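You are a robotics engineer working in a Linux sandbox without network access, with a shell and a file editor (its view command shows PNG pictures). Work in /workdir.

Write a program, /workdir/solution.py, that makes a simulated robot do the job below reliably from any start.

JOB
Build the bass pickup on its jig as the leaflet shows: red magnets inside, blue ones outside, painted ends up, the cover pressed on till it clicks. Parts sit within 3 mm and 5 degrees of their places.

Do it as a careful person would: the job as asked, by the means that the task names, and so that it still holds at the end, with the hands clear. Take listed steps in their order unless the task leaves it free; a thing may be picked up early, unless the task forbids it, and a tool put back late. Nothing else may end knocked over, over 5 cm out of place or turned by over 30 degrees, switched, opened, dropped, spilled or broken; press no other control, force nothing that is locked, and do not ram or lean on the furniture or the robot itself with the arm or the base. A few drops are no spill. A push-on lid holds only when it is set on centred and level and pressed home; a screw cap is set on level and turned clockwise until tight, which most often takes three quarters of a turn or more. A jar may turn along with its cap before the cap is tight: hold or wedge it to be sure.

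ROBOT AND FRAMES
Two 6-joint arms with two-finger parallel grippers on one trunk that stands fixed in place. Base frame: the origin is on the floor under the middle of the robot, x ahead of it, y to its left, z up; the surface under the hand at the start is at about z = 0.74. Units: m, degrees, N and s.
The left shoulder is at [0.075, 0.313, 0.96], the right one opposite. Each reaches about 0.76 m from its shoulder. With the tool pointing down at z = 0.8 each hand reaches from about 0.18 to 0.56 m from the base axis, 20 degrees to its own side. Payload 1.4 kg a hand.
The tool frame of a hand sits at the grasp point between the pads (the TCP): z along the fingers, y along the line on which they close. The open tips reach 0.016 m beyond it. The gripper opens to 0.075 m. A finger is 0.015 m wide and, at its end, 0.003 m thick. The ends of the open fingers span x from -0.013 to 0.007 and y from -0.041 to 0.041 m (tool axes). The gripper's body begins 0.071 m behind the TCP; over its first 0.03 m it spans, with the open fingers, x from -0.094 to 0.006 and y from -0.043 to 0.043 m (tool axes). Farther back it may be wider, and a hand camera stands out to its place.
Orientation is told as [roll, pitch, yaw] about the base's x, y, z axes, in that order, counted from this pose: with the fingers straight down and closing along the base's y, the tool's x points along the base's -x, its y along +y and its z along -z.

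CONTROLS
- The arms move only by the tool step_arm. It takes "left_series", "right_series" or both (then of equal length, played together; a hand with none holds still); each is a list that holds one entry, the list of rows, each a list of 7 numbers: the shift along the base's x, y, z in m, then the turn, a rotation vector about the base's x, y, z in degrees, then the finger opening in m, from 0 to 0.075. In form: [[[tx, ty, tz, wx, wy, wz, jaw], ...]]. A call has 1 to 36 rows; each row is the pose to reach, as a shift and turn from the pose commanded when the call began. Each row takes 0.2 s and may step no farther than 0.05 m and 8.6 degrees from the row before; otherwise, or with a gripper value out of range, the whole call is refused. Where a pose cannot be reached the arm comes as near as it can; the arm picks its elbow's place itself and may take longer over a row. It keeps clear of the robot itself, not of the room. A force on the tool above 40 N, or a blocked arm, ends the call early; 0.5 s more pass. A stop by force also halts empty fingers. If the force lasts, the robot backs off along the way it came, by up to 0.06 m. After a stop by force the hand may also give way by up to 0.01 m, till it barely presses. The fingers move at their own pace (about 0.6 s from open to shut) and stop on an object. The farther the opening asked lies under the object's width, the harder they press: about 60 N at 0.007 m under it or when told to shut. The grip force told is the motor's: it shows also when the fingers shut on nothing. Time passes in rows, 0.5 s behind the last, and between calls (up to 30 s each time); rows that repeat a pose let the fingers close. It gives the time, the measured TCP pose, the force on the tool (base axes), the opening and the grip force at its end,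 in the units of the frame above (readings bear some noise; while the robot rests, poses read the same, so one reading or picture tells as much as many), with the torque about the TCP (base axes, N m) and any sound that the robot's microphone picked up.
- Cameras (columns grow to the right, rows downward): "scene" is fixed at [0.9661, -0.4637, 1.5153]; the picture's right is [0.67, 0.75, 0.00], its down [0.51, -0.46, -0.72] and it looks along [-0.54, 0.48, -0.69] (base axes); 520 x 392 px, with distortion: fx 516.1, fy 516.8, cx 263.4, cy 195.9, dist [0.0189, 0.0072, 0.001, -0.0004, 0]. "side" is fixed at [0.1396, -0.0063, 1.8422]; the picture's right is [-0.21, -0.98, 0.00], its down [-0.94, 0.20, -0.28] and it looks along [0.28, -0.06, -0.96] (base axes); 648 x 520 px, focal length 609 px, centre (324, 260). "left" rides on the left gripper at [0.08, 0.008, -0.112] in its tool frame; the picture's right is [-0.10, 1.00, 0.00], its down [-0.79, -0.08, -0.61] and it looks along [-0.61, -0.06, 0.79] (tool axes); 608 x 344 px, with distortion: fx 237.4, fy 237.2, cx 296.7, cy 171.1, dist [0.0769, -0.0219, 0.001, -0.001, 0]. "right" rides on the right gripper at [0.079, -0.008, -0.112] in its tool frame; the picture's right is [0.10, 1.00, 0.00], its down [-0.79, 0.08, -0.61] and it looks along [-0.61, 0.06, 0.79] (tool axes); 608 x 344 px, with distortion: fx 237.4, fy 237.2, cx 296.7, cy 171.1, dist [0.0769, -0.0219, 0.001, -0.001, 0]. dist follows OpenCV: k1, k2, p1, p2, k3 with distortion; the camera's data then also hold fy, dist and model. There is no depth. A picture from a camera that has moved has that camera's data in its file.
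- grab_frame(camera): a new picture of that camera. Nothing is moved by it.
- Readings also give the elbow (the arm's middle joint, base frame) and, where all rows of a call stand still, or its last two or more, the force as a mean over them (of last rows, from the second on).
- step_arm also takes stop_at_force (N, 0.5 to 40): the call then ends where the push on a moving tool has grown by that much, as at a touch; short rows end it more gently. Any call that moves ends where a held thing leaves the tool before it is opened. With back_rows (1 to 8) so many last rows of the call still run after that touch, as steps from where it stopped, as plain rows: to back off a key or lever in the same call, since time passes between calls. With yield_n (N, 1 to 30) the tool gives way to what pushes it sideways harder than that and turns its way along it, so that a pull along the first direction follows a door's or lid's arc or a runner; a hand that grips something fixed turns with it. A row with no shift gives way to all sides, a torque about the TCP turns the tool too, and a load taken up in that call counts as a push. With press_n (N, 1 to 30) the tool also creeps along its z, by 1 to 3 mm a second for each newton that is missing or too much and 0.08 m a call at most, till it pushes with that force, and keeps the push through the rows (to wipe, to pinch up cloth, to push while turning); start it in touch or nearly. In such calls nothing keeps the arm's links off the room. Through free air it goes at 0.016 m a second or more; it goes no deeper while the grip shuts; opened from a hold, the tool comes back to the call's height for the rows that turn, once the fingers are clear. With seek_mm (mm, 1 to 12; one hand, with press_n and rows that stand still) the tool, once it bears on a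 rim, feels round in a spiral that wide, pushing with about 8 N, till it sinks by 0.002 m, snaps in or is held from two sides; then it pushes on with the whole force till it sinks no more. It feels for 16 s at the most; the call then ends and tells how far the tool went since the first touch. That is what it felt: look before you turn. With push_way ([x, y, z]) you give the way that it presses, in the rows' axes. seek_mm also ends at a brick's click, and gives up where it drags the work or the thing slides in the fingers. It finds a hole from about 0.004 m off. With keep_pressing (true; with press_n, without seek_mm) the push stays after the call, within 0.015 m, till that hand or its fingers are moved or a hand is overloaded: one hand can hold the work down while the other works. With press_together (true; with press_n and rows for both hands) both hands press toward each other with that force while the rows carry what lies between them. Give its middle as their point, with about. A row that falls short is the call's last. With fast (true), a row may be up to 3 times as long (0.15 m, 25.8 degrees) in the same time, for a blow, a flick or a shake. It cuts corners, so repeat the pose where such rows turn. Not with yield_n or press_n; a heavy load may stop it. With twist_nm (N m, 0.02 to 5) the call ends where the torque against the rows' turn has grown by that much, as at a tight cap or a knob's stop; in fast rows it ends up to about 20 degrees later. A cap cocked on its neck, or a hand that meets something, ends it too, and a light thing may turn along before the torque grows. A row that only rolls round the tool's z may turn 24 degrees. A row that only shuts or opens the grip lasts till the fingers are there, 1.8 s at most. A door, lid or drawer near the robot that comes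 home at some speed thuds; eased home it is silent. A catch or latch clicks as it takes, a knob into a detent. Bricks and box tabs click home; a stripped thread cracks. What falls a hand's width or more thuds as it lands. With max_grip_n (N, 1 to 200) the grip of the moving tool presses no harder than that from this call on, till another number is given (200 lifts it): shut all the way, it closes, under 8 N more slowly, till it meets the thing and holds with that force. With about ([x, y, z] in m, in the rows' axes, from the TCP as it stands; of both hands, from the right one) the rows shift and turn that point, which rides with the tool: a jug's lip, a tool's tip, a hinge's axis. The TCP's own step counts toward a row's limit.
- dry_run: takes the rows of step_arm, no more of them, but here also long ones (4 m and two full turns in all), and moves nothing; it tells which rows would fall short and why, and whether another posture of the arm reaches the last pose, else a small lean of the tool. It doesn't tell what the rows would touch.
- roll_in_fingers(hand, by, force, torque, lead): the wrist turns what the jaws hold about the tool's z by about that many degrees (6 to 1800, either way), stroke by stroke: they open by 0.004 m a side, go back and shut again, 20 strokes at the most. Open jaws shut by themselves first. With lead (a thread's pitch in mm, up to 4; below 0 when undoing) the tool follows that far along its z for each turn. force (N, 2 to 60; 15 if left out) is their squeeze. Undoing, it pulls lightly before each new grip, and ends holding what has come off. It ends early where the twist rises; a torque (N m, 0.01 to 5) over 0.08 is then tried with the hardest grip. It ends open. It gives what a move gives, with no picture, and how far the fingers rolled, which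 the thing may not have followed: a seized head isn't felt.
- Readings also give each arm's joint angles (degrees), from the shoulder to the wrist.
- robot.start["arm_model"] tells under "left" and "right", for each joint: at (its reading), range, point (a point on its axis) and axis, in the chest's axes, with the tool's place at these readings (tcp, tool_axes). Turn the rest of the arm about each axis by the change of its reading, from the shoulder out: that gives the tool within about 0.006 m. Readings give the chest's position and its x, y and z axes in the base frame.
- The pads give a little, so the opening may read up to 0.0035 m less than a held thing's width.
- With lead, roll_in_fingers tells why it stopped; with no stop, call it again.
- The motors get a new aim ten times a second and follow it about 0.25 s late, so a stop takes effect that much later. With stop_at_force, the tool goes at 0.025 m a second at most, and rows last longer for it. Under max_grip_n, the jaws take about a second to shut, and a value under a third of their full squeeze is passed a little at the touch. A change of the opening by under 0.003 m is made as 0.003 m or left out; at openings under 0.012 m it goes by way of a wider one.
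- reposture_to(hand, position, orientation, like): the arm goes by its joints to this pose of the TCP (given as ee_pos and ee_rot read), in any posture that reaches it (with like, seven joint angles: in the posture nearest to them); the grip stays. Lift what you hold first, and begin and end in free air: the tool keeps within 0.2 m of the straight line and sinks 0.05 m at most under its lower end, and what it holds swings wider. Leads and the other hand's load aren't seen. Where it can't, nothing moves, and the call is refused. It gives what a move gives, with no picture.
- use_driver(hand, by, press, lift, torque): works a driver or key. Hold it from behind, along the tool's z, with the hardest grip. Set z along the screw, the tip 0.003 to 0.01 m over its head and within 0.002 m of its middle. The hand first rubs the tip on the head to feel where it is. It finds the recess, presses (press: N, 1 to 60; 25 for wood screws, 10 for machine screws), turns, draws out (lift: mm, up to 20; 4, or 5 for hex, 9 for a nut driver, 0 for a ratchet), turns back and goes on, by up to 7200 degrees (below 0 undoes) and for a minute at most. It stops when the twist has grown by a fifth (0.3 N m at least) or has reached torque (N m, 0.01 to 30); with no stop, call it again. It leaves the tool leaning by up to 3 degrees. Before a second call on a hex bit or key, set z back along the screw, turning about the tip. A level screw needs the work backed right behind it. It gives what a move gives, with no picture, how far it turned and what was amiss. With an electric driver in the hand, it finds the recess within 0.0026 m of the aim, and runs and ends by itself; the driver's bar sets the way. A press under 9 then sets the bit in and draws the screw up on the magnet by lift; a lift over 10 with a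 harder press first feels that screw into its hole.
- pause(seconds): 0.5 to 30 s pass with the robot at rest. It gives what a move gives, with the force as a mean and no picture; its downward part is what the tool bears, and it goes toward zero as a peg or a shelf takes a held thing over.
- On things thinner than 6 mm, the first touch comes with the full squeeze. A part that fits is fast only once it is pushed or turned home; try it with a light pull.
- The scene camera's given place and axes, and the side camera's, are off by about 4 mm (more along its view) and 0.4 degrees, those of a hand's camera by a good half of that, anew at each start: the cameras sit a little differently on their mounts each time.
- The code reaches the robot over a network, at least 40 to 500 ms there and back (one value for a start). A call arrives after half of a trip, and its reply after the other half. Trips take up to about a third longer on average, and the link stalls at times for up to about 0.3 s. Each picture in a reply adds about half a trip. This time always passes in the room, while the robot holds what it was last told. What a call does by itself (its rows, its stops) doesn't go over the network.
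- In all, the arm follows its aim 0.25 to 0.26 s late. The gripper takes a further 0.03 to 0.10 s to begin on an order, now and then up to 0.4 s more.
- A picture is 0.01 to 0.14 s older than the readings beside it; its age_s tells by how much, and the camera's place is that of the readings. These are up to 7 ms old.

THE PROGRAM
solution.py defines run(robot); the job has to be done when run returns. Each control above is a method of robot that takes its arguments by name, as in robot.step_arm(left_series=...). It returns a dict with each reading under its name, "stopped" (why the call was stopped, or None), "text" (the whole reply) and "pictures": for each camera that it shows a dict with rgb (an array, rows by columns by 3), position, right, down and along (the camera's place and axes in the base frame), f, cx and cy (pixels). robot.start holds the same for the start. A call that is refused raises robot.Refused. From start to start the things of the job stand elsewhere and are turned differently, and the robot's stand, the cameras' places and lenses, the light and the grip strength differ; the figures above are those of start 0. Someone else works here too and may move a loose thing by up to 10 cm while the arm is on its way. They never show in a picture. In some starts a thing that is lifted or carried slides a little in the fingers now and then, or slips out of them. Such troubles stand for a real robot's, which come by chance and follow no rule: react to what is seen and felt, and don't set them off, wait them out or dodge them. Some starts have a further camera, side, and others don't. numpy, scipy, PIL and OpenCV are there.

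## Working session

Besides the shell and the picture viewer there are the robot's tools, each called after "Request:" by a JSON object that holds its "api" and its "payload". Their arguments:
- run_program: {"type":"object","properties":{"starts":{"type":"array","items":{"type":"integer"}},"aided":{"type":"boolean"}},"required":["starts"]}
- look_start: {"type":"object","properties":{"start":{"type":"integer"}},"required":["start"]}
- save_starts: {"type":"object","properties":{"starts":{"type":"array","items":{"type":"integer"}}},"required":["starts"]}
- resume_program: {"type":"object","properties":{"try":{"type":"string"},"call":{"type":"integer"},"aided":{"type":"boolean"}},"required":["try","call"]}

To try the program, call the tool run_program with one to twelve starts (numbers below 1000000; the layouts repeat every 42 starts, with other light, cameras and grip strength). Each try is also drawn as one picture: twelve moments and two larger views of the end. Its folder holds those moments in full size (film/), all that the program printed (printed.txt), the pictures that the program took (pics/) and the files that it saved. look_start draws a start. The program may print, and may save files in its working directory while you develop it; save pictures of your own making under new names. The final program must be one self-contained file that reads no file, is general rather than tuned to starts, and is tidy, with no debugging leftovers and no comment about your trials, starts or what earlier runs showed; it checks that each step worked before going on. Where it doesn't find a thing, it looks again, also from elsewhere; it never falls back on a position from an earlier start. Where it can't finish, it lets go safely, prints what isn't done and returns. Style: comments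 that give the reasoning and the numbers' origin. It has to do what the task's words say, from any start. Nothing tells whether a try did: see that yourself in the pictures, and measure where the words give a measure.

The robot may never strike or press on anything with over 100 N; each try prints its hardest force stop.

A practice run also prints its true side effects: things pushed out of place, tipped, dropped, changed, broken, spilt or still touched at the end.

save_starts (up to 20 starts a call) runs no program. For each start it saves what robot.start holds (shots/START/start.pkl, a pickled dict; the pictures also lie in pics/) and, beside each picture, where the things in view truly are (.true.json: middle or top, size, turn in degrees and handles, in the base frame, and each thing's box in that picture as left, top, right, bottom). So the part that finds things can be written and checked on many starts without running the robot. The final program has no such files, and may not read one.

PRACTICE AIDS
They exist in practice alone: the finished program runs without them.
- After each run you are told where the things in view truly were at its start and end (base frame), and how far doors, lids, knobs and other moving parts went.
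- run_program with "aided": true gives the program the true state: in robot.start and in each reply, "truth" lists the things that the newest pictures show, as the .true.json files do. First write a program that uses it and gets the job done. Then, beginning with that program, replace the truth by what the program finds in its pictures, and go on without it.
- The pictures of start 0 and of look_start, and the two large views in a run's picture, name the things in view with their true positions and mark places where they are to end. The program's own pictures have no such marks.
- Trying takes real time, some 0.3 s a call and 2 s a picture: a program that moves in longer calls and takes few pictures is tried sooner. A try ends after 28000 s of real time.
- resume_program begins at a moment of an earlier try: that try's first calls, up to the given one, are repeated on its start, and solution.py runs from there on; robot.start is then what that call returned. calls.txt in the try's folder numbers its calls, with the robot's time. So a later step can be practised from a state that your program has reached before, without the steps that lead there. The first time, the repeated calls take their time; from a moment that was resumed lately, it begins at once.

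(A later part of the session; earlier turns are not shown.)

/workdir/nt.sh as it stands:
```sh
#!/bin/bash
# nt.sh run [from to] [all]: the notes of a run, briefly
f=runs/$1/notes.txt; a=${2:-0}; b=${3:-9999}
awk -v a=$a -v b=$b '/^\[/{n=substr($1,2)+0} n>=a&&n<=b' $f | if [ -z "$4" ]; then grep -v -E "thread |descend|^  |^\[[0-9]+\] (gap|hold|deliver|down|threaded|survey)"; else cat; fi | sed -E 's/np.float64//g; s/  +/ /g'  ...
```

```bash
cd /workdir; for s in 11 20; do echo == $s; ./nt.sh 038_start$s | grep -v -E "lying|pushed|left (base|red|blue|top)|route (red|base)|missed" | cut -c1-170; done
```

```text
== 11
[42] route coil right c6.3 lean-48 x-18 z8.6 yaw15 ->rest [350.00 -60.00]
[53] EXP overturn
[90] slabs coil [((2.1), 1, array([322.00, -33.00, 745.00])), ((2.35), 1, array([323.00, -34.00, 745.00])), ((2.26), 1, array([323.00, -35.00, 743.00]
[90] press left 16.25 0.00 0.00
[98] drag coil [-0.98 0.20 0.00] [ 80.00 83.00 89.00 96.00 104.00 111.00 117.00 120.00 120.00 117.00 111.00 104.00 96.00 89.00 83.00 80.00]
[99] dragged [-0.69 0.05 -1.39]
[100] dragged [-2.27 -1.74 -0.76]
[101] dragged [-3.83 -1.55 -0.88]
[102] dragged [-4.53 -1.43 -0.96]
[103] dragged [-11.72 -0.39 -1.01]
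[135] slabs coil [((2.11), 1, array([316.00, -33.00, 744.00])), ((2.14), 1, array([316.00, -34.00, 744.00])), ((2.2), 1, array([316.00, -34.00, 746.00
[135] EXP dragged by [-8.77 2.12 3.32]
[135] route coil left c7.0 lean-48 x-10 z8.6 yaw-46 ->rest [350.00 60.00]
[147] slid [ 16.64 -0.81 -14.30 -0.44 11.57 0.52] [ 16.87 0.66 -14.38 -0.47 11.54 -0.34]
[181] slabs coil [((2.72), 0, array([350.00, 98.00, 742.00])), ((2.72), 0, array([350.00, 99.00, 742.00])), ((2.72), 0, array([350.00, 98.00, 744.00])
[181] route coil right c4.4 lean-40 x-10 z7.8 yaw90
[207] left coil 0.58 -0.56 1.04
[260] route blue magnet right c6.4 lean4 x-0 z12.5 yaw-0 ->rest [390.00 0.00]
[282] route blue magnet left c1.4 lean24 x-2 z12.9 yaw30
[310] route blue magnet right c6.2 lean-4 x-6 z1.3 yaw62 ->rest [390.00 0.00]
[331] route blue magnet right c1.1 lean32 x0 z4.8 yaw-45 ->rest [390.00 0.00]
[361] route blue magnet right c7.2 lean-24 x2 z12.9 yaw-0
[385] press left 17.00 -12.00 0.96
[393] drag top plate [-0.98 -0.20 0.00] [18.00 21.00 26.00 34.00 41.00 48.00 54.00 57.00 57.00 54.00 48.00 41.00 34.00 26.00 21.00 18.00]
[394] dragged [-0.58 0.07 -0.92]
[395] dragged [-1.09 -0.46 -0.60]
[396] dragged [-1.79 -1.06 -0.67]
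[397] dragged [-5.49 -1.25 -0.86]
[398] dragged [-12.50 -2.27 -0.90]
[416] EXP dragged by [-7.88 -0.04 -0.08]
[416] route top plate left c9.3 lean-32 x-18 z2.0 yaw-1
[444] top plate [-0.01 0.67 -0.00 -0.04 0.00 -0.53]
[444] route cover left c0.0 lean-0 x-10 z10.0 yaw-95 ->rest [390.00 0.00]
[453] EXP overturn
[489] route cover right c5.8 lean-40 x-18 z14.8 yaw1
[522] left cover 0.24 0.97 1.65
[522] press left 24.10 -32.00 5.58
[535] !! None | ['heard: snap']
[542] left cover 0.25 0.41 1.32
== 20
[51] route coil right c6.1 lean-44 x-18 z8.2 yaw-7 ->rest [350.00 -60.00]
[62] EXP overturn
[99] slabs coil [((0.76), 0, array([766.00, 299.00, 743.00])), ((2.46), 1, array([348.00, -96.00, 744.00])), ((1.67), 1, array([347.00, -94.00, 744.00
[99] press right 16.25 0.00 0.00
[105] drag coil [-0.98 0.20 0.00] [ 80.00 83.00 89.00 96.00 104.00 111.00 117.00 120.00 120.00 117.00 111.00 104.00 96.00 89.00 83.00 80.00]
[106] dragged [-0.13 0.47 -0.46]
[107] dragged [-1.25 1.76 -0.29]
[108] dragged [-2.33 2.54 -0.21]
[109] dragged [-5.54 2.97 -0.10]
[110] dragged [-14.07 5.45 0.11]
[142] slabs coil [((0.71), 0, array([765.00, 297.00, 743.00])), ((2.45), 1, array([337.00, -94.00, 744.00])), ((1.63), 1, array([337.00, -92.00, 744.0
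[142] EXP dragged by [-9.80 2.25 0.01]
[142] route coil left c5.7 lean-44 x-18 z8.2 yaw-93 ->rest [430.00 60.00]
[177] slabs coil [((1.69), 2, array([410.00, 16.00, 744.00]))]
[177] route coil left c0.0 lean-0 x-10 z18.2 yaw-142 ->rest [390.00 0.00]
[192] slid [-3.48 -0.21 3.00 -0.10 3.57 -0.10] [-4.23 -0.22 4.07 -0.26 3.99 -0.11]
[225] slabs coil [((2.3), 1, array([379.00, 17.00, 745.00])), ((2.34), 1, array([380.00, 19.00, 746.00])), ((2.21), 1, array([380.00, 19.00, 741.00]))
[225] route coil left c5.6 lean-44 x-18 z8.2 yaw1 ->rest [430.00 60.00]
[237] slid [-2.37 -0.13 6.79 0.66 7.95 -0.00] [-2.35 -0.07 6.80 0.83 7.94 -0.01]
[257] route coil left c3.8 lean32 x-10 z7.0 yaw-136
[299] left coil 0.62 -0.22 0.78
[335] route blue magnet right c8.8 lean4 x-0 z12.5 yaw90 ->rest [390.00 0.00]
[355] route blue magnet left c3.8 lean36 x-3 z13.4 yaw45
[403] route blue magnet right c9.1 lean-32 x2 z13.2 yaw-0
[414] slid [ 1.77 -0.06 0.90 0.01 -1.80 -0.00] [ 0.22 -0.14 1.89 0.03 -3.69 0.00]
[446] slid [ 0.92 -0.71 1.09 -0.45 -0.24 0.00] [-0.18 -0.62 1.79 -0.38 -1.07 0.00]
[467] press left 17.00 -16.00 1.23
[477] drag top plate [-0.98 0.20 0.00] [19.00 22.00 27.00 34.00 42.00 49.00 55.00 58.00 58.00 55.00 49.00 42.00 34.00 27.00 21.00 18.00]
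[478] dragged [-0.52 0.23 -0.30]
[479] dragged [-1.74 1.56 -0.91]
[480] dragged [-2.11 1.59 -0.70]
[481] dragged [-4.90 1.84 -0.81]
[482] dragged [-13.98 3.55 -0.68]
[500] EXP dragged by [-9.78 3.61 0.10]
[500] route top plate left c10.9 lean-36 x-18 z2.4 yaw-2
[530] top plate [-0.61 -0.36 -0.00 0.01 -0.01 0.97]
[530] route cover left c0.6 lean-16 x-10 z12.1 yaw-2 ->rest [430.00 60.00]
[543] EXP overturn
[564] route cover left c7.2 lean-40 x-10 z14.8 yaw-3
[612] left cover 0.78 1.58 1.76
[612] press left 75 -28.00 5.70
[625] !! None | ['heard: snap']
[631] left cover 0.85 0.75 1.50
```

```bash
cd /workdir && ./nt.sh 038_start5 | grep -v -E "pushed|slabs" | cut -c1-190 | head -90
```

```text
[15] lying blue 0.92 [ 377.00 -359.00 740.00] 0.00
[15] route baseplate left c4.4 lean-24 x-18 z3.5 yaw-12
[44] left baseplate 0.84 -0.32 0.16
[44] route coil right c7.5 lean-40 x-27 z11.8 yaw37 ->rest [ 330.00 -140.00]
[69] !! stopped in row 4 (right hand): the held thing left the tool; the commanded pose is now the measured one | []
[69] TROUBLE the right arm stopped short: stopped in row 4 (right hand): the held thing left the tool; the commanded pose is now the measured one
[87] lying blue 0.92 [ 377.00 -356.00 740.00] -10.00
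[87] route coil left c15.2 lean-40 x-37 z11.8 yaw-98 ->rest [310.00 100.00]
[101] EXP overturn
[124] lying blue 0.92 [ 378.00 -357.00 740.00] 0.00
[124] press right 16.25 -12.00 1.02
[142] drag coil [-0.98 -0.20 0.00] [ 80.00 83.00 89.00 96.00 104.00 111.00 117.00 120.00 120.00 117.00 111.00 104.00 96.00 89.00 83.00 80.00]
[143] dragged [-0.76 -0.16 -0.79]
[144] dragged [-3.59 0.42 -0.84]
[145] dragged [-4.83 1.17 0.14]
[146] dragged [-5.32 0.99 0.82]
[147] dragged [-14.02 0.03 0.18]
[165] lying blue 0.93 [ 378.00 -356.00 740.00] 0.00
[165] EXP dragged by [-6.75 0.42 0.36]
[165] route coil right c6.2 lean-44 x-18 z8.2 yaw90 ->rest [ 330.00 -140.00]
[180] slid [ 14.34 -0.86 -15.80 1.08 13.99 0.26] [ 14.42 -0.75 -15.82 1.09 13.99 0.30]
[200] lying blue 0.91 [ 378.00 -357.00 740.00] -10.00
[200] route coil right c1.4 lean4 x-10 z3.5 yaw-91
[229] left coil 0.33 -0.66 0.74
[229] route blue magnet right c0.0 lean4 x-0 z12.5 yaw-0
[261] left blue magnet 0.43 -0.46 0.63
[261] route red magnet right c0.0 lean4 x-0 z15.5 yaw75
[290] left red magnet 0.18 -0.26 0.56
[290] route red magnet right c0.0 lean4 x-0 z15.5 yaw-0
[319] missed
[339] left red magnet 0.19 -0.95 0.76
[339] route blue magnet right c1.4 lean-36 x1 z5.2 yaw-5 ->rest [330.00 -60.00]
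[379] route blue magnet right c0.0 lean4 x-0 z12.5 yaw-0
[415] TROUBLE the blue magnet is not where it should be
[468] !! None | ["left hand out of reach, approached as far as the arm can: row 13 (row 13: the arm would meet the robot's body; short by 0.021 m and 
[468] TROUBLE the left arm stopped short: out of reach
[532] !! None | ["left hand out of reach, approached as far as the arm can: row 13 (row 13: the arm would meet the robot's body; short by 0.023 m and 
[532] TROUBLE the left arm stopped short: out of reach
[596] !! None | ["left hand out of reach, approached as far as the arm can: row 13 (row 13: the arm would meet the robot's body; short by 0.004 m and 
[596] TROUBLE the left arm stopped short: out of reach
[660] !! None | ["left hand out of reach, approached as far as the arm can: row 13 (row 13: the arm would meet the robot's body; short by 0.017 m and 
[660] TROUBLE the left arm stopped short: out of reach
[674] lying blue 0.40 [ 493.00 -157.00 755.00] 50.00
[676] left blue magnet 50.00 -5.09 178.81
[676] route blue magnet right c7.3 lean36 x1 z5.2 yaw-91 ->rest [330.00 -60.00]
[679] TROUBLE the blue magnet is not where it was
[696] lying blue 0.42 [ 494.00 -156.00 755.00] 60.00
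[710] lying blue 0.56 [495.00 -97.00 755.00] 100.00
[712] left blue magnet 44.07 -5.31 179.41
[712] route blue magnet right c13.4 lean-0 x0 z1.8 yaw-0 ->rest [330.00 -60.00]
[714] TROUBLE the blue magnet is not where it was
[731] lying blue 0.43 [ 493.00 -156.00 754.00] 60.00
[770] !! None | ["left hand out of reach, approached as far as the arm can: row 14 (row 14: the arm would meet the robot's body; short by 0.021 m and 
[770] TROUBLE the left arm stopped short: out of reach
[834] !! None | ["left hand out of reach, approached as far as the arm can: row 13 (row 13: the arm would meet the robot's body; short by 0.023 m and 
[834] TROUBLE the left arm stopped short: out of reach
[863] lying blue 0.51 [ 496.00 -115.00 755.00] -90.00
[881] lying blue 0.57 [ 496.00 -115.00 755.00] -90.00
[883] left blue magnet 34.81 -5.12 1.47
[883] route blue magnet right c11.0 lean-0 x0 z3.4 yaw-0 ->rest [330.00 -60.00]
[913] TROUBLE the fingers do not get down to the blue magnet
```

```bash
cd /workdir && ls && wc -l src/*.py && cp -r src src_038
```

```text
__pycache__
_all.py
ba.py
ba1.pkl
ba2.pkl
ba2.py
build.sh
cal.py
col.pkl
crop.py
dev.py
devwrap.py
e1.py
e2.py
e3.py
e4.py
e5.py
e6.py
ed.py
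err.pkl
exp_common.py
fc.py
g.py
jt.py
kin0.py
lyset.py
mc.py
mk_sv.sh
mk_truth.py
mont.py
near.py
nt.sh
o1
o2
out
p1.py
p2.py
p3.py
p4.py
p5.py
p6.py
pics
reg.pkl
replay.py
rp.py
runs
shots
sol_015.py
sol_024.py
solution.py
src
src_026
src_027
src_030
src_031
src_032
src_034
src_035
st.py
start0
svl.py
t1.py
t10.py
t11.py
t12.py
t13.py
t14.py
t15.py
t16.py
t17.py
t18.py
t19.py
t2.py
t20.py
t21.py
t22.py
t23.py
t24.py
t25.py
t26.py
t27.py
t28.py
t29.py
t3.py
t30.py
t31.py
t32.py
t33.py
t34.py
t35.py
t36.py
t37.py
t38.py
t39.py
t4.py
t40.py
t41.py
t42.py
t43.py
t44.py
t45.py
t46.py
t47.py
t48.py
t49.py
t5.py
t50.py
t51.py
t52.py
t53.py
t54.py
t55.py
t56.py
t57.py
t58.py
t59.py
t6.py
t7.py
t8.py
t9.py
tab.py
th.sh
truth.pkl
v
vis0.py
   321 src/1_base.py
   285 src/2_view.py
    61 src/2b_belief.py
   319 src/3_arm.py
   252 src/4_world.py
   178 src/5_plan.py
   532 src/6_job.py
  1948 total
```

```bash
cd /workdir && cat src/6*.py
```

```text
# ---------------------------------------------------------------- the job

MOVED_A_LITTLE = spread(6, 6, 1, 2, 2, 6)
JUST_GRIPPED = spread(1.2, 1.2, 1.2, 0.7, 2.5, 0.5)     # the pads leave a plate free to turn about y only
MAGNET_GRIPPED = spread(0.7, 0.3, 0.5, 0.4, 0.6, 0.01)  # pictures tell little of its depth and tilt
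SLIPPED = spread(5, 1, 5, 1, 8, 1)
MAGNET_SLIPPED = spread(0.7, 0.3, 5, 0.4, 4, 0.01)     # its weight draws it along its axis
JUST_LEFT = spread(1.2, 1.2, 3, 2.5, 2.5, 1.5)
MAGNET_LEFT = spread(0.5, 0.5, 3, 1, 1, 0.01)
GRIP = 45.0                         # N
AIMS = [(0, 0), (0, 0), (0.8, 0), (-0.8, 0), (0, 0.6), (0, -0.6), (0, 0)]     # beside the guides, try by try
DRAG = 25.0                         # mm, room for a finger and its play beside a part
SETBACKS = 10                       # so many are put up with for one part
ROUNDS = 90                         # four times what the job takes without any

# Places from which the table is looked over, in rounds: back from the jig, across to the hand's
# own side, height, and yaw toward the other side.
LOOKOUTS = ([(110, 90, 890, 0), (110, 220, 890, 0), (110, 330, 890, 0)],
            [(200, 360, 880, 0), (200, 190, 880, 0), (200, 30, 880, 0)],
            [(70, 10, 860, 30), (60, 160, 860, 40), (50, 290, 860, 40), (70, 420, 870, 40)],
            [(50, 340, 850, -50), (50, 200, 850, -50), (60, 70, 850, -50), (170, 70, 850, -70)])


class Builder:
    """Carries the job out, one part after the other."""

    def __init__(self, robot):
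        self.bench = bench = Bench()
        self.arms = [Arm(robot, name, bench.belief) for name in ("left", "right")]
        self.parked = set(self.arms)
        self.random, self.setbacks = np.random.default_rng(0), 0        # setbacks at the present step
        self.seated = {}            # seat: the part that has been seen to sit in it
        baseplate, coil, top_plate, _ = bench.plates
        # The leaflet's steps. The baseplate rests on a pad 1.1 mm over the jig. Guides: the jig's
        # pins, the baseplate's pins, the coil's bores, the red magnets, and for the cover the top
        # plate's rim and then the coil's.
        self.steps = {
            "baseplate": [Seat("brass", bench.jig, flat(0, 0, 16.1), 11)],
            "coil": [Seat("copper", baseplate, flat(0, 0, 5), 10)],
            "magnets": [Seat(colour, coil, flat(x, 0, 0), 14) for x, colour in zip(BORES, ("blue", "red", "red", "blue"))],
            "top plate": [Seat("black", coil, flat(0, 0, 14), 12)],
            "cover": [Seat("cream", coil, np.eye(4), 14, passing=Seat("cream", top_plate, np.eye(4), 4))],
        }

    # -- getting about

    def travel(self, arm, goal):
        """Takes the hand to a pose by way of the air over the parts. The way is made higher, and
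        drawn back from the leaflet, until it passes everything with room to spare."""
        if arm in self.parked:
            for other in self.arms:
                self.park(other)
            self.parked.discard(arm)
            arm.command_known = False
        arm.settle_command()
        start, body, ways = arm.pose(), arm.body(), []
        if arm.joints(goal)[1] < -3:
            raise Trouble(f"the {arm.name} arm does not reach that far")
        for back, height in ((0, 0), (0, 790), (0, 815), (0, 850), (50, 850), (110, 880), (170, 910)):
            out, over = (rigid((-back, 0, max(0, height - (apply(pose, body[:, :3])[:, 2] - body[:, 3]).min()))) @ pose
                         for pose in (start, goal))
            up, down = np.vstack([arm.q, arm.line(start, out)]), np.vstack([arm.line(over, goal), arm.within_limits(arm.joints(goal)[0])])
            path = np.vstack([up, np.linspace(up[-1], down[0], 40), down])
            spare = self.bench.clearance(arm.spheres(path, body))
            # Far from its ends the way needs more room, as the arm trails its aim at speed.
            to_ends = np.min([norm((arm.pose(path) - pose)[:, :3, 3], axis=1) for pose in (start, goal)], 0)
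            wanted = np.minimum(min(spare[0], spare[-1], 8) - 1 + to_ends / 6, 22)
            ways.append(((spare - wanted).min(), path[1:]))
            if ways[-1][0] >= 0:
                break
        self.must(arm, arm.follow(max(ways, key=lambda way: way[0])[1]))

    def park(self, arm):
        if arm not in self.parked:
            self.travel(arm, tool_pose((260, 400 * arm.side, 940)))
            self.parked.add(arm)

    @staticmethod
    def must(arm, done):
        if arm.load and arm.gap < arm.load_width - 5:
            raise Trouble(f"the {arm.load.name} slipped out of the fingers")
        if not done:
            raise Trouble(f"the {arm.name} arm stopped short: {arm.reply['stopped'] or 'out of reach'}")

    # -- looking

    def survey(self):
        """Looks over the table with both hands and finds all loose parts anew, from more places
        as long as something is missing."""
        bench, views, adrift = self.bench, [], []
        for part in bench.boards + bench.plates + bench.magnets:
            if part not in self.seated.values():
                bench.forget(part)
        try:
            for lookouts in LOOKOUTS:
                for arm in sorted(self.arms, key=self.parked.__contains__):
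                    for back, across, height, yaw in lookouts:
                        x, y = ((520, 0) if bench.jig.pose is None else bench.jig.pose[:2, 3]) - 3 * self.chance(2)
                        lookout = arm.within_reach(tool_pose((x - back, y + arm.side * across, height), -arm.side * yaw * DEG))
                        if arm.joints(lookout)[1] > 0:
                            self.travel(arm, lookout)
                            views.append(arm.look())
                            if not bench.sight_jig(views[-1]) and bench.jig.pose is None:
                                adrift.append(views[-1])
                if bench.jig.pose is not None:
                    while adrift:
                        bench.sight_jig(adrift.pop())
                    bench.find_slabs(views)
                    if bench.leaflet is None:
                        bench.find_leaflet(views)
                    bench.find_magnets(views)
                    note("survey", *[f"\n  {t.name} {t.pose[:3, 3].round(1)} {yaw_of(t.pose) / DEG:.0f} {tilt_of(t.pose) / DEG:.0f}" for t in bench.known()])
                    if all(part.pose is not None for part in bench.plates + bench.magnets):
                        return
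        finally:
            for view in views:
                bench.belief.drop(view)

    def look(self, arm, part=None, slack=np.zeros((6, 6))):
        """Takes a picture and measures the part in the hand, the plates near it and, last, the
        given part, whose fit is returned."""
        bench, view = self.bench, arm.look()
        try:
            if arm.load:
                foot = np.r_[(arm.pose() @ arm.hold)[:3, 3], 0]
                if arm.load.shape.kind == "plate" or bench.clearance(foot[None]) > 15:      # a bore's rim can pass for a magnet's
                    self.measure_load(arm, view)
                view.held = [(arm.load.shape, inv(arm.mount) @ arm.hold)]
            for thing in bench.known():
                if thing is not part and thing not in bench.magnets and norm((thing.pose - arm.pose())[:2, 3]) < thing.shape.size[0] / 2 + 70:
                    bench.measure(view, thing)
            if part:
                fit = bench.measure(view, part)
                return fit if fit.good or not slack.any() else bench.measure(view, part, slack=slack)
        finally:
            bench.belief.drop(view)

    def inspect(self, part):
        """Measures a part from the front, 40 degrees off the vertical, where its height shows."""
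        arm = min(self.arms, key=self.parked.__contains__)
        self.travel(arm, arm.within_reach(tool_pose(part.pose[:3, 3] + (part.shape.size[2] + 55) * UP, 0, -20 * DEG)))
        if not self.look(arm, part, MOVED_A_LITTLE).good:
            raise Trouble(f"the {part.name} is not where it should be")

    def measure_load(self, arm, view):
        """The part is taken to lie as it was gripped, unless it fits much better as if it had
        slid. The fingers often shade it, so its colour doesn't count here."""
        shape, expected = arm.load.shape.in_air, inv(arm.mount) @ arm.gripped
        doubt, slipped = (JUST_GRIPPED, SLIPPED) if shape.kind == "plate" else (MAGNET_GRIPPED, MAGNET_SLIPPED)
        if shape.kind == "lying":       # it only goes to the table, and is seen end on
            return
        fit = view.polish(shape, inv(arm.mount) @ arm.hold, expected, doubt, ())
        if fit.edges < 0.8:
            fit = max(fit, view.fit(shape, expected, doubt), key=lambda fit: fit.edges)
        if fit.edges < 0.6:
            slid, top = view.fit(shape, expected, slipped), shape.size[2] * UP
            moved = norm(view.project(point(slid.pose, top)) - view.project(point(fit.pose, top)))
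            if slid.edges > max(fit.edges + 0.3, 0.7) and (shape.kind == "plate" or moved > 2):
                fit = slid
        if fit.edges < 0.5 and shape.kind == "plate":
            raise Trouble(f"the {arm.load.name} is not seen in the hand")
        change = to_twist(inv(expected) @ fit.pose)
        if change @ np.linalg.solve(doubt, change) > 12 and fit.edges > 0.7:
            fit = view.polish(shape, fit.pose, expected, slipped, ())
            note("slid", change, to_twist(inv(expected) @ fit.pose))
            arm.gripped = arm.mount @ fit.pose
        note_fit(view, shape, fit)
        arm.hold = arm.mount @ fit.pose

    # -- taking a part

    def take(self, route):
        """Picks a part up. Returns False, with the hand still over it, if from nearby the part
        turns out to lie so differently that its route should be planned anew."""
        bench, arm, part, planned = self.bench, route.arm, route.part, route.tool
        width, height = part.shape.width_in(route.grasp), part.shape.size[2]
        arm.opening = width + PLAY_TO_TAKE[1]
        for each in self.arms:
            each.snapped = False
        self.travel(arm, drawn_back(planned, 60))
        if not self.look(arm, part, MOVED_A_LITTLE).good:
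            raise Trouble(f"the {part.name} is not where it was")
        if norm((route.tool - planned)[:3, 3]) > 8 or norm(turn_of(inv(planned) @ route.tool)) > 8 * DEG:
            note("replan", to_twist(inv(planned) @ route.tool))
            return False
        low = height < 6 or part.shape.kind == "lying"      # the fingertips go down to what it lies on
        self.descend(arm, part, route.turn @ route.grasp, min(height, 12) + 10, (-2.5, 0.6) if low else (-2, 1.6),
                     {"plate": 4, "upright": 1.8, "lying": 2.5}[part.shape.kind], 3)
        short = apply(inv(part.pose) @ arm.pose(), TIP_CORNERS)[:, 2].min()
        if height < 6 and short > 0.5:      # nearly shut, the fingers get lower beside a propped plate
            arm.opening = width + 3
            self.must(arm, arm.slide_to(lifted(arm.pose(), -short), free=False))
        self.must(arm, arm.grip(0, max_grip_n=GRIP))
        note("gap", arm.gap)
        if not width - 4 < arm.gap < width + 1.5:
            raise Trouble(f"the fingers did not close on the {part.name}")
        hold = inv(arm.pose()) @ part.pose @ route.turn
        # The pads centre the part and square it with themselves.
        across = hold[:3, np.abs(hold[1, :3]).argmax()]
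        hold[:3, :3] = rigid(turn=np.cross(across, (0, np.sign(across[1]), 0)))[:3, :3] @ hold[:3, :3]
        hold[1, 3] = 0
        arm.load, arm.hold, arm.gripped = part, hold, hold
        bench.forget(part)
        part.postures = POSTURES.get(part.shape.colour, part.postures)
        self.must(arm, arm.slide_to(lifted(arm.pose(), 30)))
        self.look(arm)
        note("hold", to_twist(inv(hold) @ arm.hold))
        return True

    def descend(self, arm, part, tool, rise, heights, along, across):
        """Brings the empty hand down by rise to a pose in the part's axes: to between two heights
        from it, and within so much along and across the fingers. What a descent misses is
        allowed for in the next."""
        (low, high), allowance = heights, np.zeros(3)
        up = (drawn_back(part.pose @ tool, 1) - part.pose @ tool)[:3, 3]
        middle = (low + high) / 2 * up
        for attempt in range(7):
            self.must(arm, arm.slide_to(drawn_back(part.pose @ tool, rise)))
            fit = self.look(arm, part, MOVED_A_LITTLE)
            if not fit.good and (attempt or fit.seen > 0.5 and fit.colour < 0.1):
                raise Trouble(f"the {part.name} is not where it was")
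            self.must(arm, arm.slide_to(rigid(allowance + middle) @ part.pose @ tool, free=low + high > -1))
            self.look(arm, part)
            error, closing = point(arm.pose(), FINGERTIP) - point(part.pose @ tool, FINGERTIP), arm.pose()[:3, 1]
            note("descend", part.name, error, error @ closing)
            if (low - 0.25 * attempt < error @ up < high + 0.15 * attempt and abs(error @ closing) < across
                    and abs(error @ np.cross(closing, up)) < along + 0.2 * attempt):
                return
            allowance -= 0.5 * np.clip(error - middle, -4, 4)
        raise Trouble(f"the fingers do not get down to the {part.name}")

    # -- setting it down

    def way_down(self, arm, seat):
        """The least cost of bringing the held part to a seat, the part's turn there, and how high
        it is let go: higher than planned if it lies deeper in the hand than planned."""
        drops, (turns, slanting) = seat.drop + np.arange(4), placings(arm.load.shape)
        tools = np.array([lifted(seat.pose, drop) @ turns @ inv(arm.hold) for drop in drops])
        costs = effort(self.bench, arm, tools, arm.load_width + PLAY_TO_LEAVE, None) + slanting + 1.5 * (drops[:, None] - seat.drop)
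        drop, turn = np.unravel_index(costs.argmin(), costs.shape)
        return costs.min(), turns[turn], drops[drop]

    def deliver(self, arm, seat):
        """Brings the held part onto its guides and leaves it there."""
        part = arm.load
        for attempt in range(len(AIMS)):
            cost, turn, drop = self.way_down(arm, seat)
            note("deliver", cost, drop, tilt_of(turn) / DEG)
            if cost >= NEVER:
                raise Trouble(f"the {part.name} lies so in the hand that it can't go to its seat")
            first, aim = seat.guides[0], turn @ flat(*AIMS[attempt], 0)
            self.travel(arm, lifted(first.pose, first.entry + 26) @ turn @ inv(arm.hold))
            self.look(arm)
            if self.line_up(arm, first, aim) and all(self.coax(arm, guide, aim) for guide in seat.guides) and self.lower(arm, seat, turn, drop):
                self.leave(arm, seat.pose, seat.base)
                return
            self.must(arm, arm.slide_to(lifted(arm.pose(), 16), free=False))
        raise Trouble(f"the {part.name} does not go down")

    def lower(self, arm, seat, turn, drop):
        """Takes the held part down its guides to where it is let go, with a light push if it rubs."""
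        above = seat.offset_of(arm.pose() @ arm.hold, arm.load.shape)[1]
        for force in (0, 4):
            if above < drop + 1.5:
                return True
            if force:
                self.must(arm, arm.push(arm.hold[:3, 3], force))
            else:
                self.must(arm, arm.slide_to(lifted(seat.pose, drop - 1.5) @ turn @ inv(arm.hold), pace=4, free=False))
            self.look(arm)
            above = seat.offset_of(arm.pose() @ arm.hold, arm.load.shape)[1]
            note("down", *seat.offset_of(arm.pose() @ arm.hold, arm.load.shape))
        return above < seat.entry - 5

    def set_down(self, arm, seats):
        """Puts the held part on the table, at the handiest of the seats. If it lies so in the
        hand that none suits, it goes down as it hangs."""
        (cost, turn, drop), seat = min(((self.way_down(arm, seat), seat) for seat in seats), key=lambda way: way[0][0])
        tool, part = lifted(seat.pose, drop) @ turn @ inv(arm.hold), arm.load
        note("deliver", cost, drop)
        if cost >= NEVER:
            tool, body = arm.within_reach(rigid((seat.pose - arm.pose())[:3, 3]) @ arm.pose()), arm.body()
            tool = lifted(tool, TABLE - (apply(tool, body[:, :3])[:, 2] - body[:, 3]).min())
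        self.travel(arm, lifted(tool, 22))
        self.look(arm)
        self.must(arm, arm.slide_to(lifted(tool, -2), pace=5, free=False))
        self.must(arm, arm.push(FINGERTIP, 1.0))
        pose = arm.pose() @ arm.hold
        note("down", pose[:3, 3], tilt_of(pose) / DEG)
        if tilt_of(pose) > 20 * DEG:        # it falls over, and has to be looked for
            self.let_go(arm)
            self.survey()
        else:
            self.leave(arm, flat(*pose[:2, 3], TABLE, yaw_of(pose)), self.bench.jig)
            self.inspect(part)
            note("left", part.name, part.pose[:3, 3])

    def leave(self, arm, pose, base):
        """Lets go of the held part, which should then come to rest at that pose."""
        part = arm.load
        self.let_go(arm)
        self.bench.put(part, pose, JUST_LEFT if part.shape.kind == "plate" else MAGNET_LEFT, base)

    def let_go(self, arm):
        """Opens just clear of what is between the fingers, rises, and then opens wide."""
        arm.load = None
        self.must(arm, arm.grip(max(arm.opening, arm.gap + PLAY_TO_LEAVE[1] + 1)))
        self.must(arm, arm.slide_to(drawn_back(arm.pose(), 30)))
        self.must(arm, arm.grip(75))

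    def gauge(self, arm, seat, turn):
        """Looks, and returns the held part's twist from where it meets a seat's guides, the turns
        of shoulder and wrist that take it there, and what each of the wrist's turns does to it."""
        self.look(arm)
        pose, count = arm.pose() @ arm.hold, 4 if arm.load.shape.kind == "plate" else 3
        moving, steered = [1, 3, 4, 5][:count], [0, 1, 2, 5][:count]
        off = to_twist(inv(lifted(seat.pose, seat.entry) @ turn) @ pose)
        rates, change, wanted = arm.rates(pose, arm.true()), np.zeros(6), -off
        wanted[2] = min(wanted[2] - 0.5, 0)
        change[moving] = np.linalg.solve(rates[np.ix_(steered, moving)], wanted[steered])
        note("thread", off, change / DEG)
        return off, change, rates * change * WRIST

    def line_up(self, arm, seat, turn):
        """Brings the held part from over its guides down to them. Moves of the whole arm scatter
        by more than the lead-ins catch. So the wrist alone lines the part up, allowing for the arc
        on which the shoulder alone then lowers it. Returns False if the part hangs aslant."""
        reach = arm.load.shape.size[0] / 2 - 6
        self.must(arm, arm.slide_to(lifted(seat.pose, seat.entry + 5.5) @ turn @ inv(arm.hold)))
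        for step in range(10):
            off, change, shares = self.gauge(arm, seat, turn)
            x, y, *_, yaw = shares.sum(1)
            if norm(off[3:5]) > 4 * DEG or reach * abs(off[4]) > 2:
                return False
            if np.hypot(x, abs(y) + reach * abs(yaw)) < 0.5 + 0.08 * step or off[2] - reach * abs(off[4]) < 0.3:
                break
            self.must(arm, arm.trim(change * (np.maximum(norm(shares[:2], axis=0), reach * abs(shares[5])) > 0.3)))
        self.must(arm, arm.dip(change[1] + 0.6 * DEG))
        return True

    def coax(self, arm, seat, turn):
        """Returns whether the held part gets onto the guides. While it stays on top of them it is
        pushed lightly and rubbed round and round, ever wider."""
        reach = arm.load.shape.size[0] / 2 - 6
        for wiggle in (2, 4, 5.5, 7, 0):
            off, change, _ = self.gauge(arm, seat, turn)
            beside, high_end = norm(off[:2]), off[2] + reach * abs(off[4])
            # An error along the line of sight shows both beside and below.
            if beside < 5 and high_end < -2.5 - max(beside - 1.5, 0):
                note("threaded")
                return True
            if not wiggle or off[2] < 1 and beside > 4 or abs(off[4]) > 5 * DEG:
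                break
            self.must(arm, arm.push(arm.hold[:3, 3], 3, change * WRIST, wiggle))
        if arm.load.shape.kind == "upright" and not wiggle and -3 < off[2] < 7:
            # It rests on the rim, some 0.3 mm down the chamfer, which tells its depth in the picture.
            sight = (arm.hold - arm.mount)[:3, 3]
            arm.gripped = arm.hold = rigid(-0.7 * (off[2] + 0.3) * sight / (arm.pose()[2, :3] @ sight)) @ arm.hold
        note("missed")
        return False

    # -- pressing on a part

    def touch(self, part):
        """Sets a hand's fingertips on a part: to either side of the row of magnets or, on the
        cover, beyond its ends. Returns the arm and the corner of the fingertips that touches."""
        (_, width, height), corners, ways = part.shape.size, lower_corner(LEANS), []
        for arm, (yaw, gap) in product(self.arms, [(0, max(width - 13, 0))] + [(90 * DEG, 75)] * (part.shape is COVER)):
            tools = symmetries(part.shape)[:, None] @ [tool_pose(height * UP, yaw, lean) @ rigid(-tip) for lean, tip in zip(LEANS, corners)]
            costs = effort(self.bench, arm, lifted(part.pose @ tools, 1), [gap], part) + (LEANS / (15 * DEG)) ** 2 + yaw + self.chance(1)
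            turn, lean = np.unravel_index(costs.argmin(), costs.shape)
            ways.append((costs.min(), arm, gap, tools[turn, lean], corners[lean]))
        cost, arm, gap, tool, corner = min(ways, key=lambda way: way[0])
        note("press", arm.name, gap, tilt_of(tool) / DEG - 180, cost)
        if cost >= NEVER:
            raise Trouble(f"no hand can press on the {part.name}")
        arm.opening = gap
        self.travel(arm, lifted(part.pose @ tool, 40))
        self.look(arm, part)
        self.descend(arm, part, tool, 16, (-3, 0.6), 4, 2)
        return arm, corner

    def release(self, arm, part):
        arm.settle_command()
        arm.ease()
        self.let_go(arm)
        self.bench.belief.loosen(part, JUST_LEFT)

    def press(self, part):
        """Presses on a part that is on its guides, in steps of rising force, till it clicks."""
        arm, corner = self.touch(part)
        for force in (4, 10, 15, 20, 24, 28, 32, 35, 38) if part.shape is COVER else (4, 8):
            if self.snapped or not arm.push(corner, force, wiggle=2 * (force < 9)):
                break
            note("pushed", force, arm.reply[arm.name + "_wrist_force"], arm.swell, point(inv(part.pose) @ arm.pose(), corner))
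        self.release(arm, part)

    def drag(self, part):
        """Draws a part that no hand can grip some way into the open, under the fingertips."""
        (length, width, _), ways = part.shape.size, ring(16)
        outline = apply(part.pose, rectangle(length - 4, width - 4, 0, 8)[0] + 3 * UP)
        moved = outline + np.multiply.outer(np.linspace(0.2, 1, 5) * DRAG, ways)[:, :, None]
        spare = self.bench.clearance(np.concatenate([moved, 0 * moved[..., :1]], -1), part, table=0)
        # A step counts only if those before it are free too. Toward the robot is the more open.
        gains = np.cumprod(spare > 0, 0) * (np.minimum(spare, 15) + 5 - 4 * ways[:, 0])
        way = ways[(gains.sum(0) + 3 * self.chance(len(ways))).argmax()]
        arm, corner = self.touch(part)
        start = arm.pose()
        note("drag", part.name, way, gains.sum(0).round())
        for distance in np.linspace(0, DRAG + 10, 5):       # the soft joints leave it 10 mm short
            if not arm.push(corner, 4, arm.joints(rigid(distance * way) @ start)[0] - arm.q):
                break
            note("dragged", (arm.pose() - start)[:3, 3])
        self.release(arm, part)

    @property
    def snapped(self):
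        return any(arm.snapped for arm in self.arms)

    # -- the whole job

    def open_seats(self):
        """The empty seats of the first step that isn't done."""
        for seats in self.steps.values():
            if any(seat not in self.seated for seat in seats):
                return [seat for seat in seats if seat not in self.seated]
        return []

    def advance(self, seats):
        """Does the next thing toward filling one of the seats."""
        bench = self.bench
        parts = [part for part in bench.plates + bench.magnets if part.pose is not None and part not in self.seated.values()
                 and any(seat.colour == part.shape.colour for seat in seats)]
        if not parts:
            raise Trouble(f"the {seats[0].colour} part is not found")
        arrived = [part for part in parts if bench.jig.covers(part.pose[:3, 3])]
        if any(self.settle(part, seats) for part in arrived):
            return
        route = plan(bench, self.arms, arrived or parts, seats, self.chance)
        note("route", route.part.name, describe(route))
        if route.cost >= NEVER:
            if route.part.shape.kind != "upright":
                self.drag(route.part)
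            raise Trouble(f"no hand could grip the {route.part.name} where it lay")
        if not self.take(route):
            return
        if route.seat.entry:
            self.deliver(route.arm, route.seat)
        else:
            self.set_down(route.arm, [route.seat])

    def chance(self, shape):
        """Random numbers that grow with each setback, so that what failed isn't simply repeated."""
        return self.random.random(shape) * 2 * min(self.setbacks, 5)

    def settle(self, part, seats):
        """Checks a part that is on the jig, and presses it home if it is on its guides but not
        down. Returns whether it then sits in one of the seats."""
        for pressed in (False, True):
            self.inspect(part)
            seat = min((seat for seat in seats if seat.colour == part.shape.colour), key=lambda seat: norm((seat.pose - part.pose)[:2, 3]))
            beside, above, turned = seat.offset_of(part.pose, part.shape)
            note("left", part.name, beside, above, turned / DEG)
            if beside > 2 or above > seat.entry - 3 or turned > 8 * DEG or part.shape.tipping is not None:
                return False
            if self.snapped if part.shape is COVER else above < (1.8 if part.shape.kind == "plate" else 2.5):
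                self.seat(part, seat)
                return True
            if not pressed:
                self.press(part)
        if part.shape is COVER:
            raise Trouble("the cover does not click")
        return False

    def seat(self, part, seat):
        """Notes that a part sits in its seat, which then tells its pose best. Only the top plate
        has so much play that it is measured again, as the cover has to pass it."""
        self.bench.put(part, seat.pose, SEATED_LOOSELY if part.shape is TOP_PLATE else SEATED, seat.base)
        self.seated[seat], self.setbacks = part, 0
        if part.shape is TOP_PLATE:
            self.inspect(part)
            note("top plate", to_twist(inv(seat.pose) @ part.pose))

    def free_hands(self):
        """After a setback: a part that is still held is set down on the table."""
        for arm in self.arms:
            if arm not in self.parked and (arm.load or arm.opening < 75):
                arm.settle_command()
                if arm.load and arm.grip(0) and arm.gap > arm.load_width - 5:
                    self.must(arm, arm.slide_to(lifted(arm.pose(), 35)))
                    self.set_down(arm, table_seats(self.bench, arm.load))
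                else:
                    self.let_go(arm)

    def build(self):
        """Works through the steps. After a setback it frees the hands and looks everything over anew."""
        sure = False
        for _ in range(ROUNDS):
            if not self.open_seats() or self.setbacks >= SETBACKS:
                return
            try:
                if not sure:
                    self.free_hands()
                    self.survey()
                    sure = True
                self.advance(self.open_seats())
            except Trouble as trouble:
                print("Setback:", trouble)
                note("TROUBLE", trouble)
                self.setbacks, sure = self.setbacks + 1, False

    def finish(self):
        """Leaves the hands empty and clear of the work, and tells how far the job has got."""
        for action in [self.free_hands] + [lambda arm=arm: self.park(arm) for arm in self.arms]:
            for _ in range(3):
                try:
                    action()
                    break
                except Trouble as trouble:
                    print("While clearing away:", trouble)
        undone = [name for name, seats in self.steps.items() if any(seat not in self.seated for seat in seats)]
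        print("Not done: " + ", ".join(undone) if undone else "The pickup is built and its cover has clicked.")


def run(robot):
    builder = Builder(robot)
    try:
        builder.build()
    finally:
        builder.finish()
```

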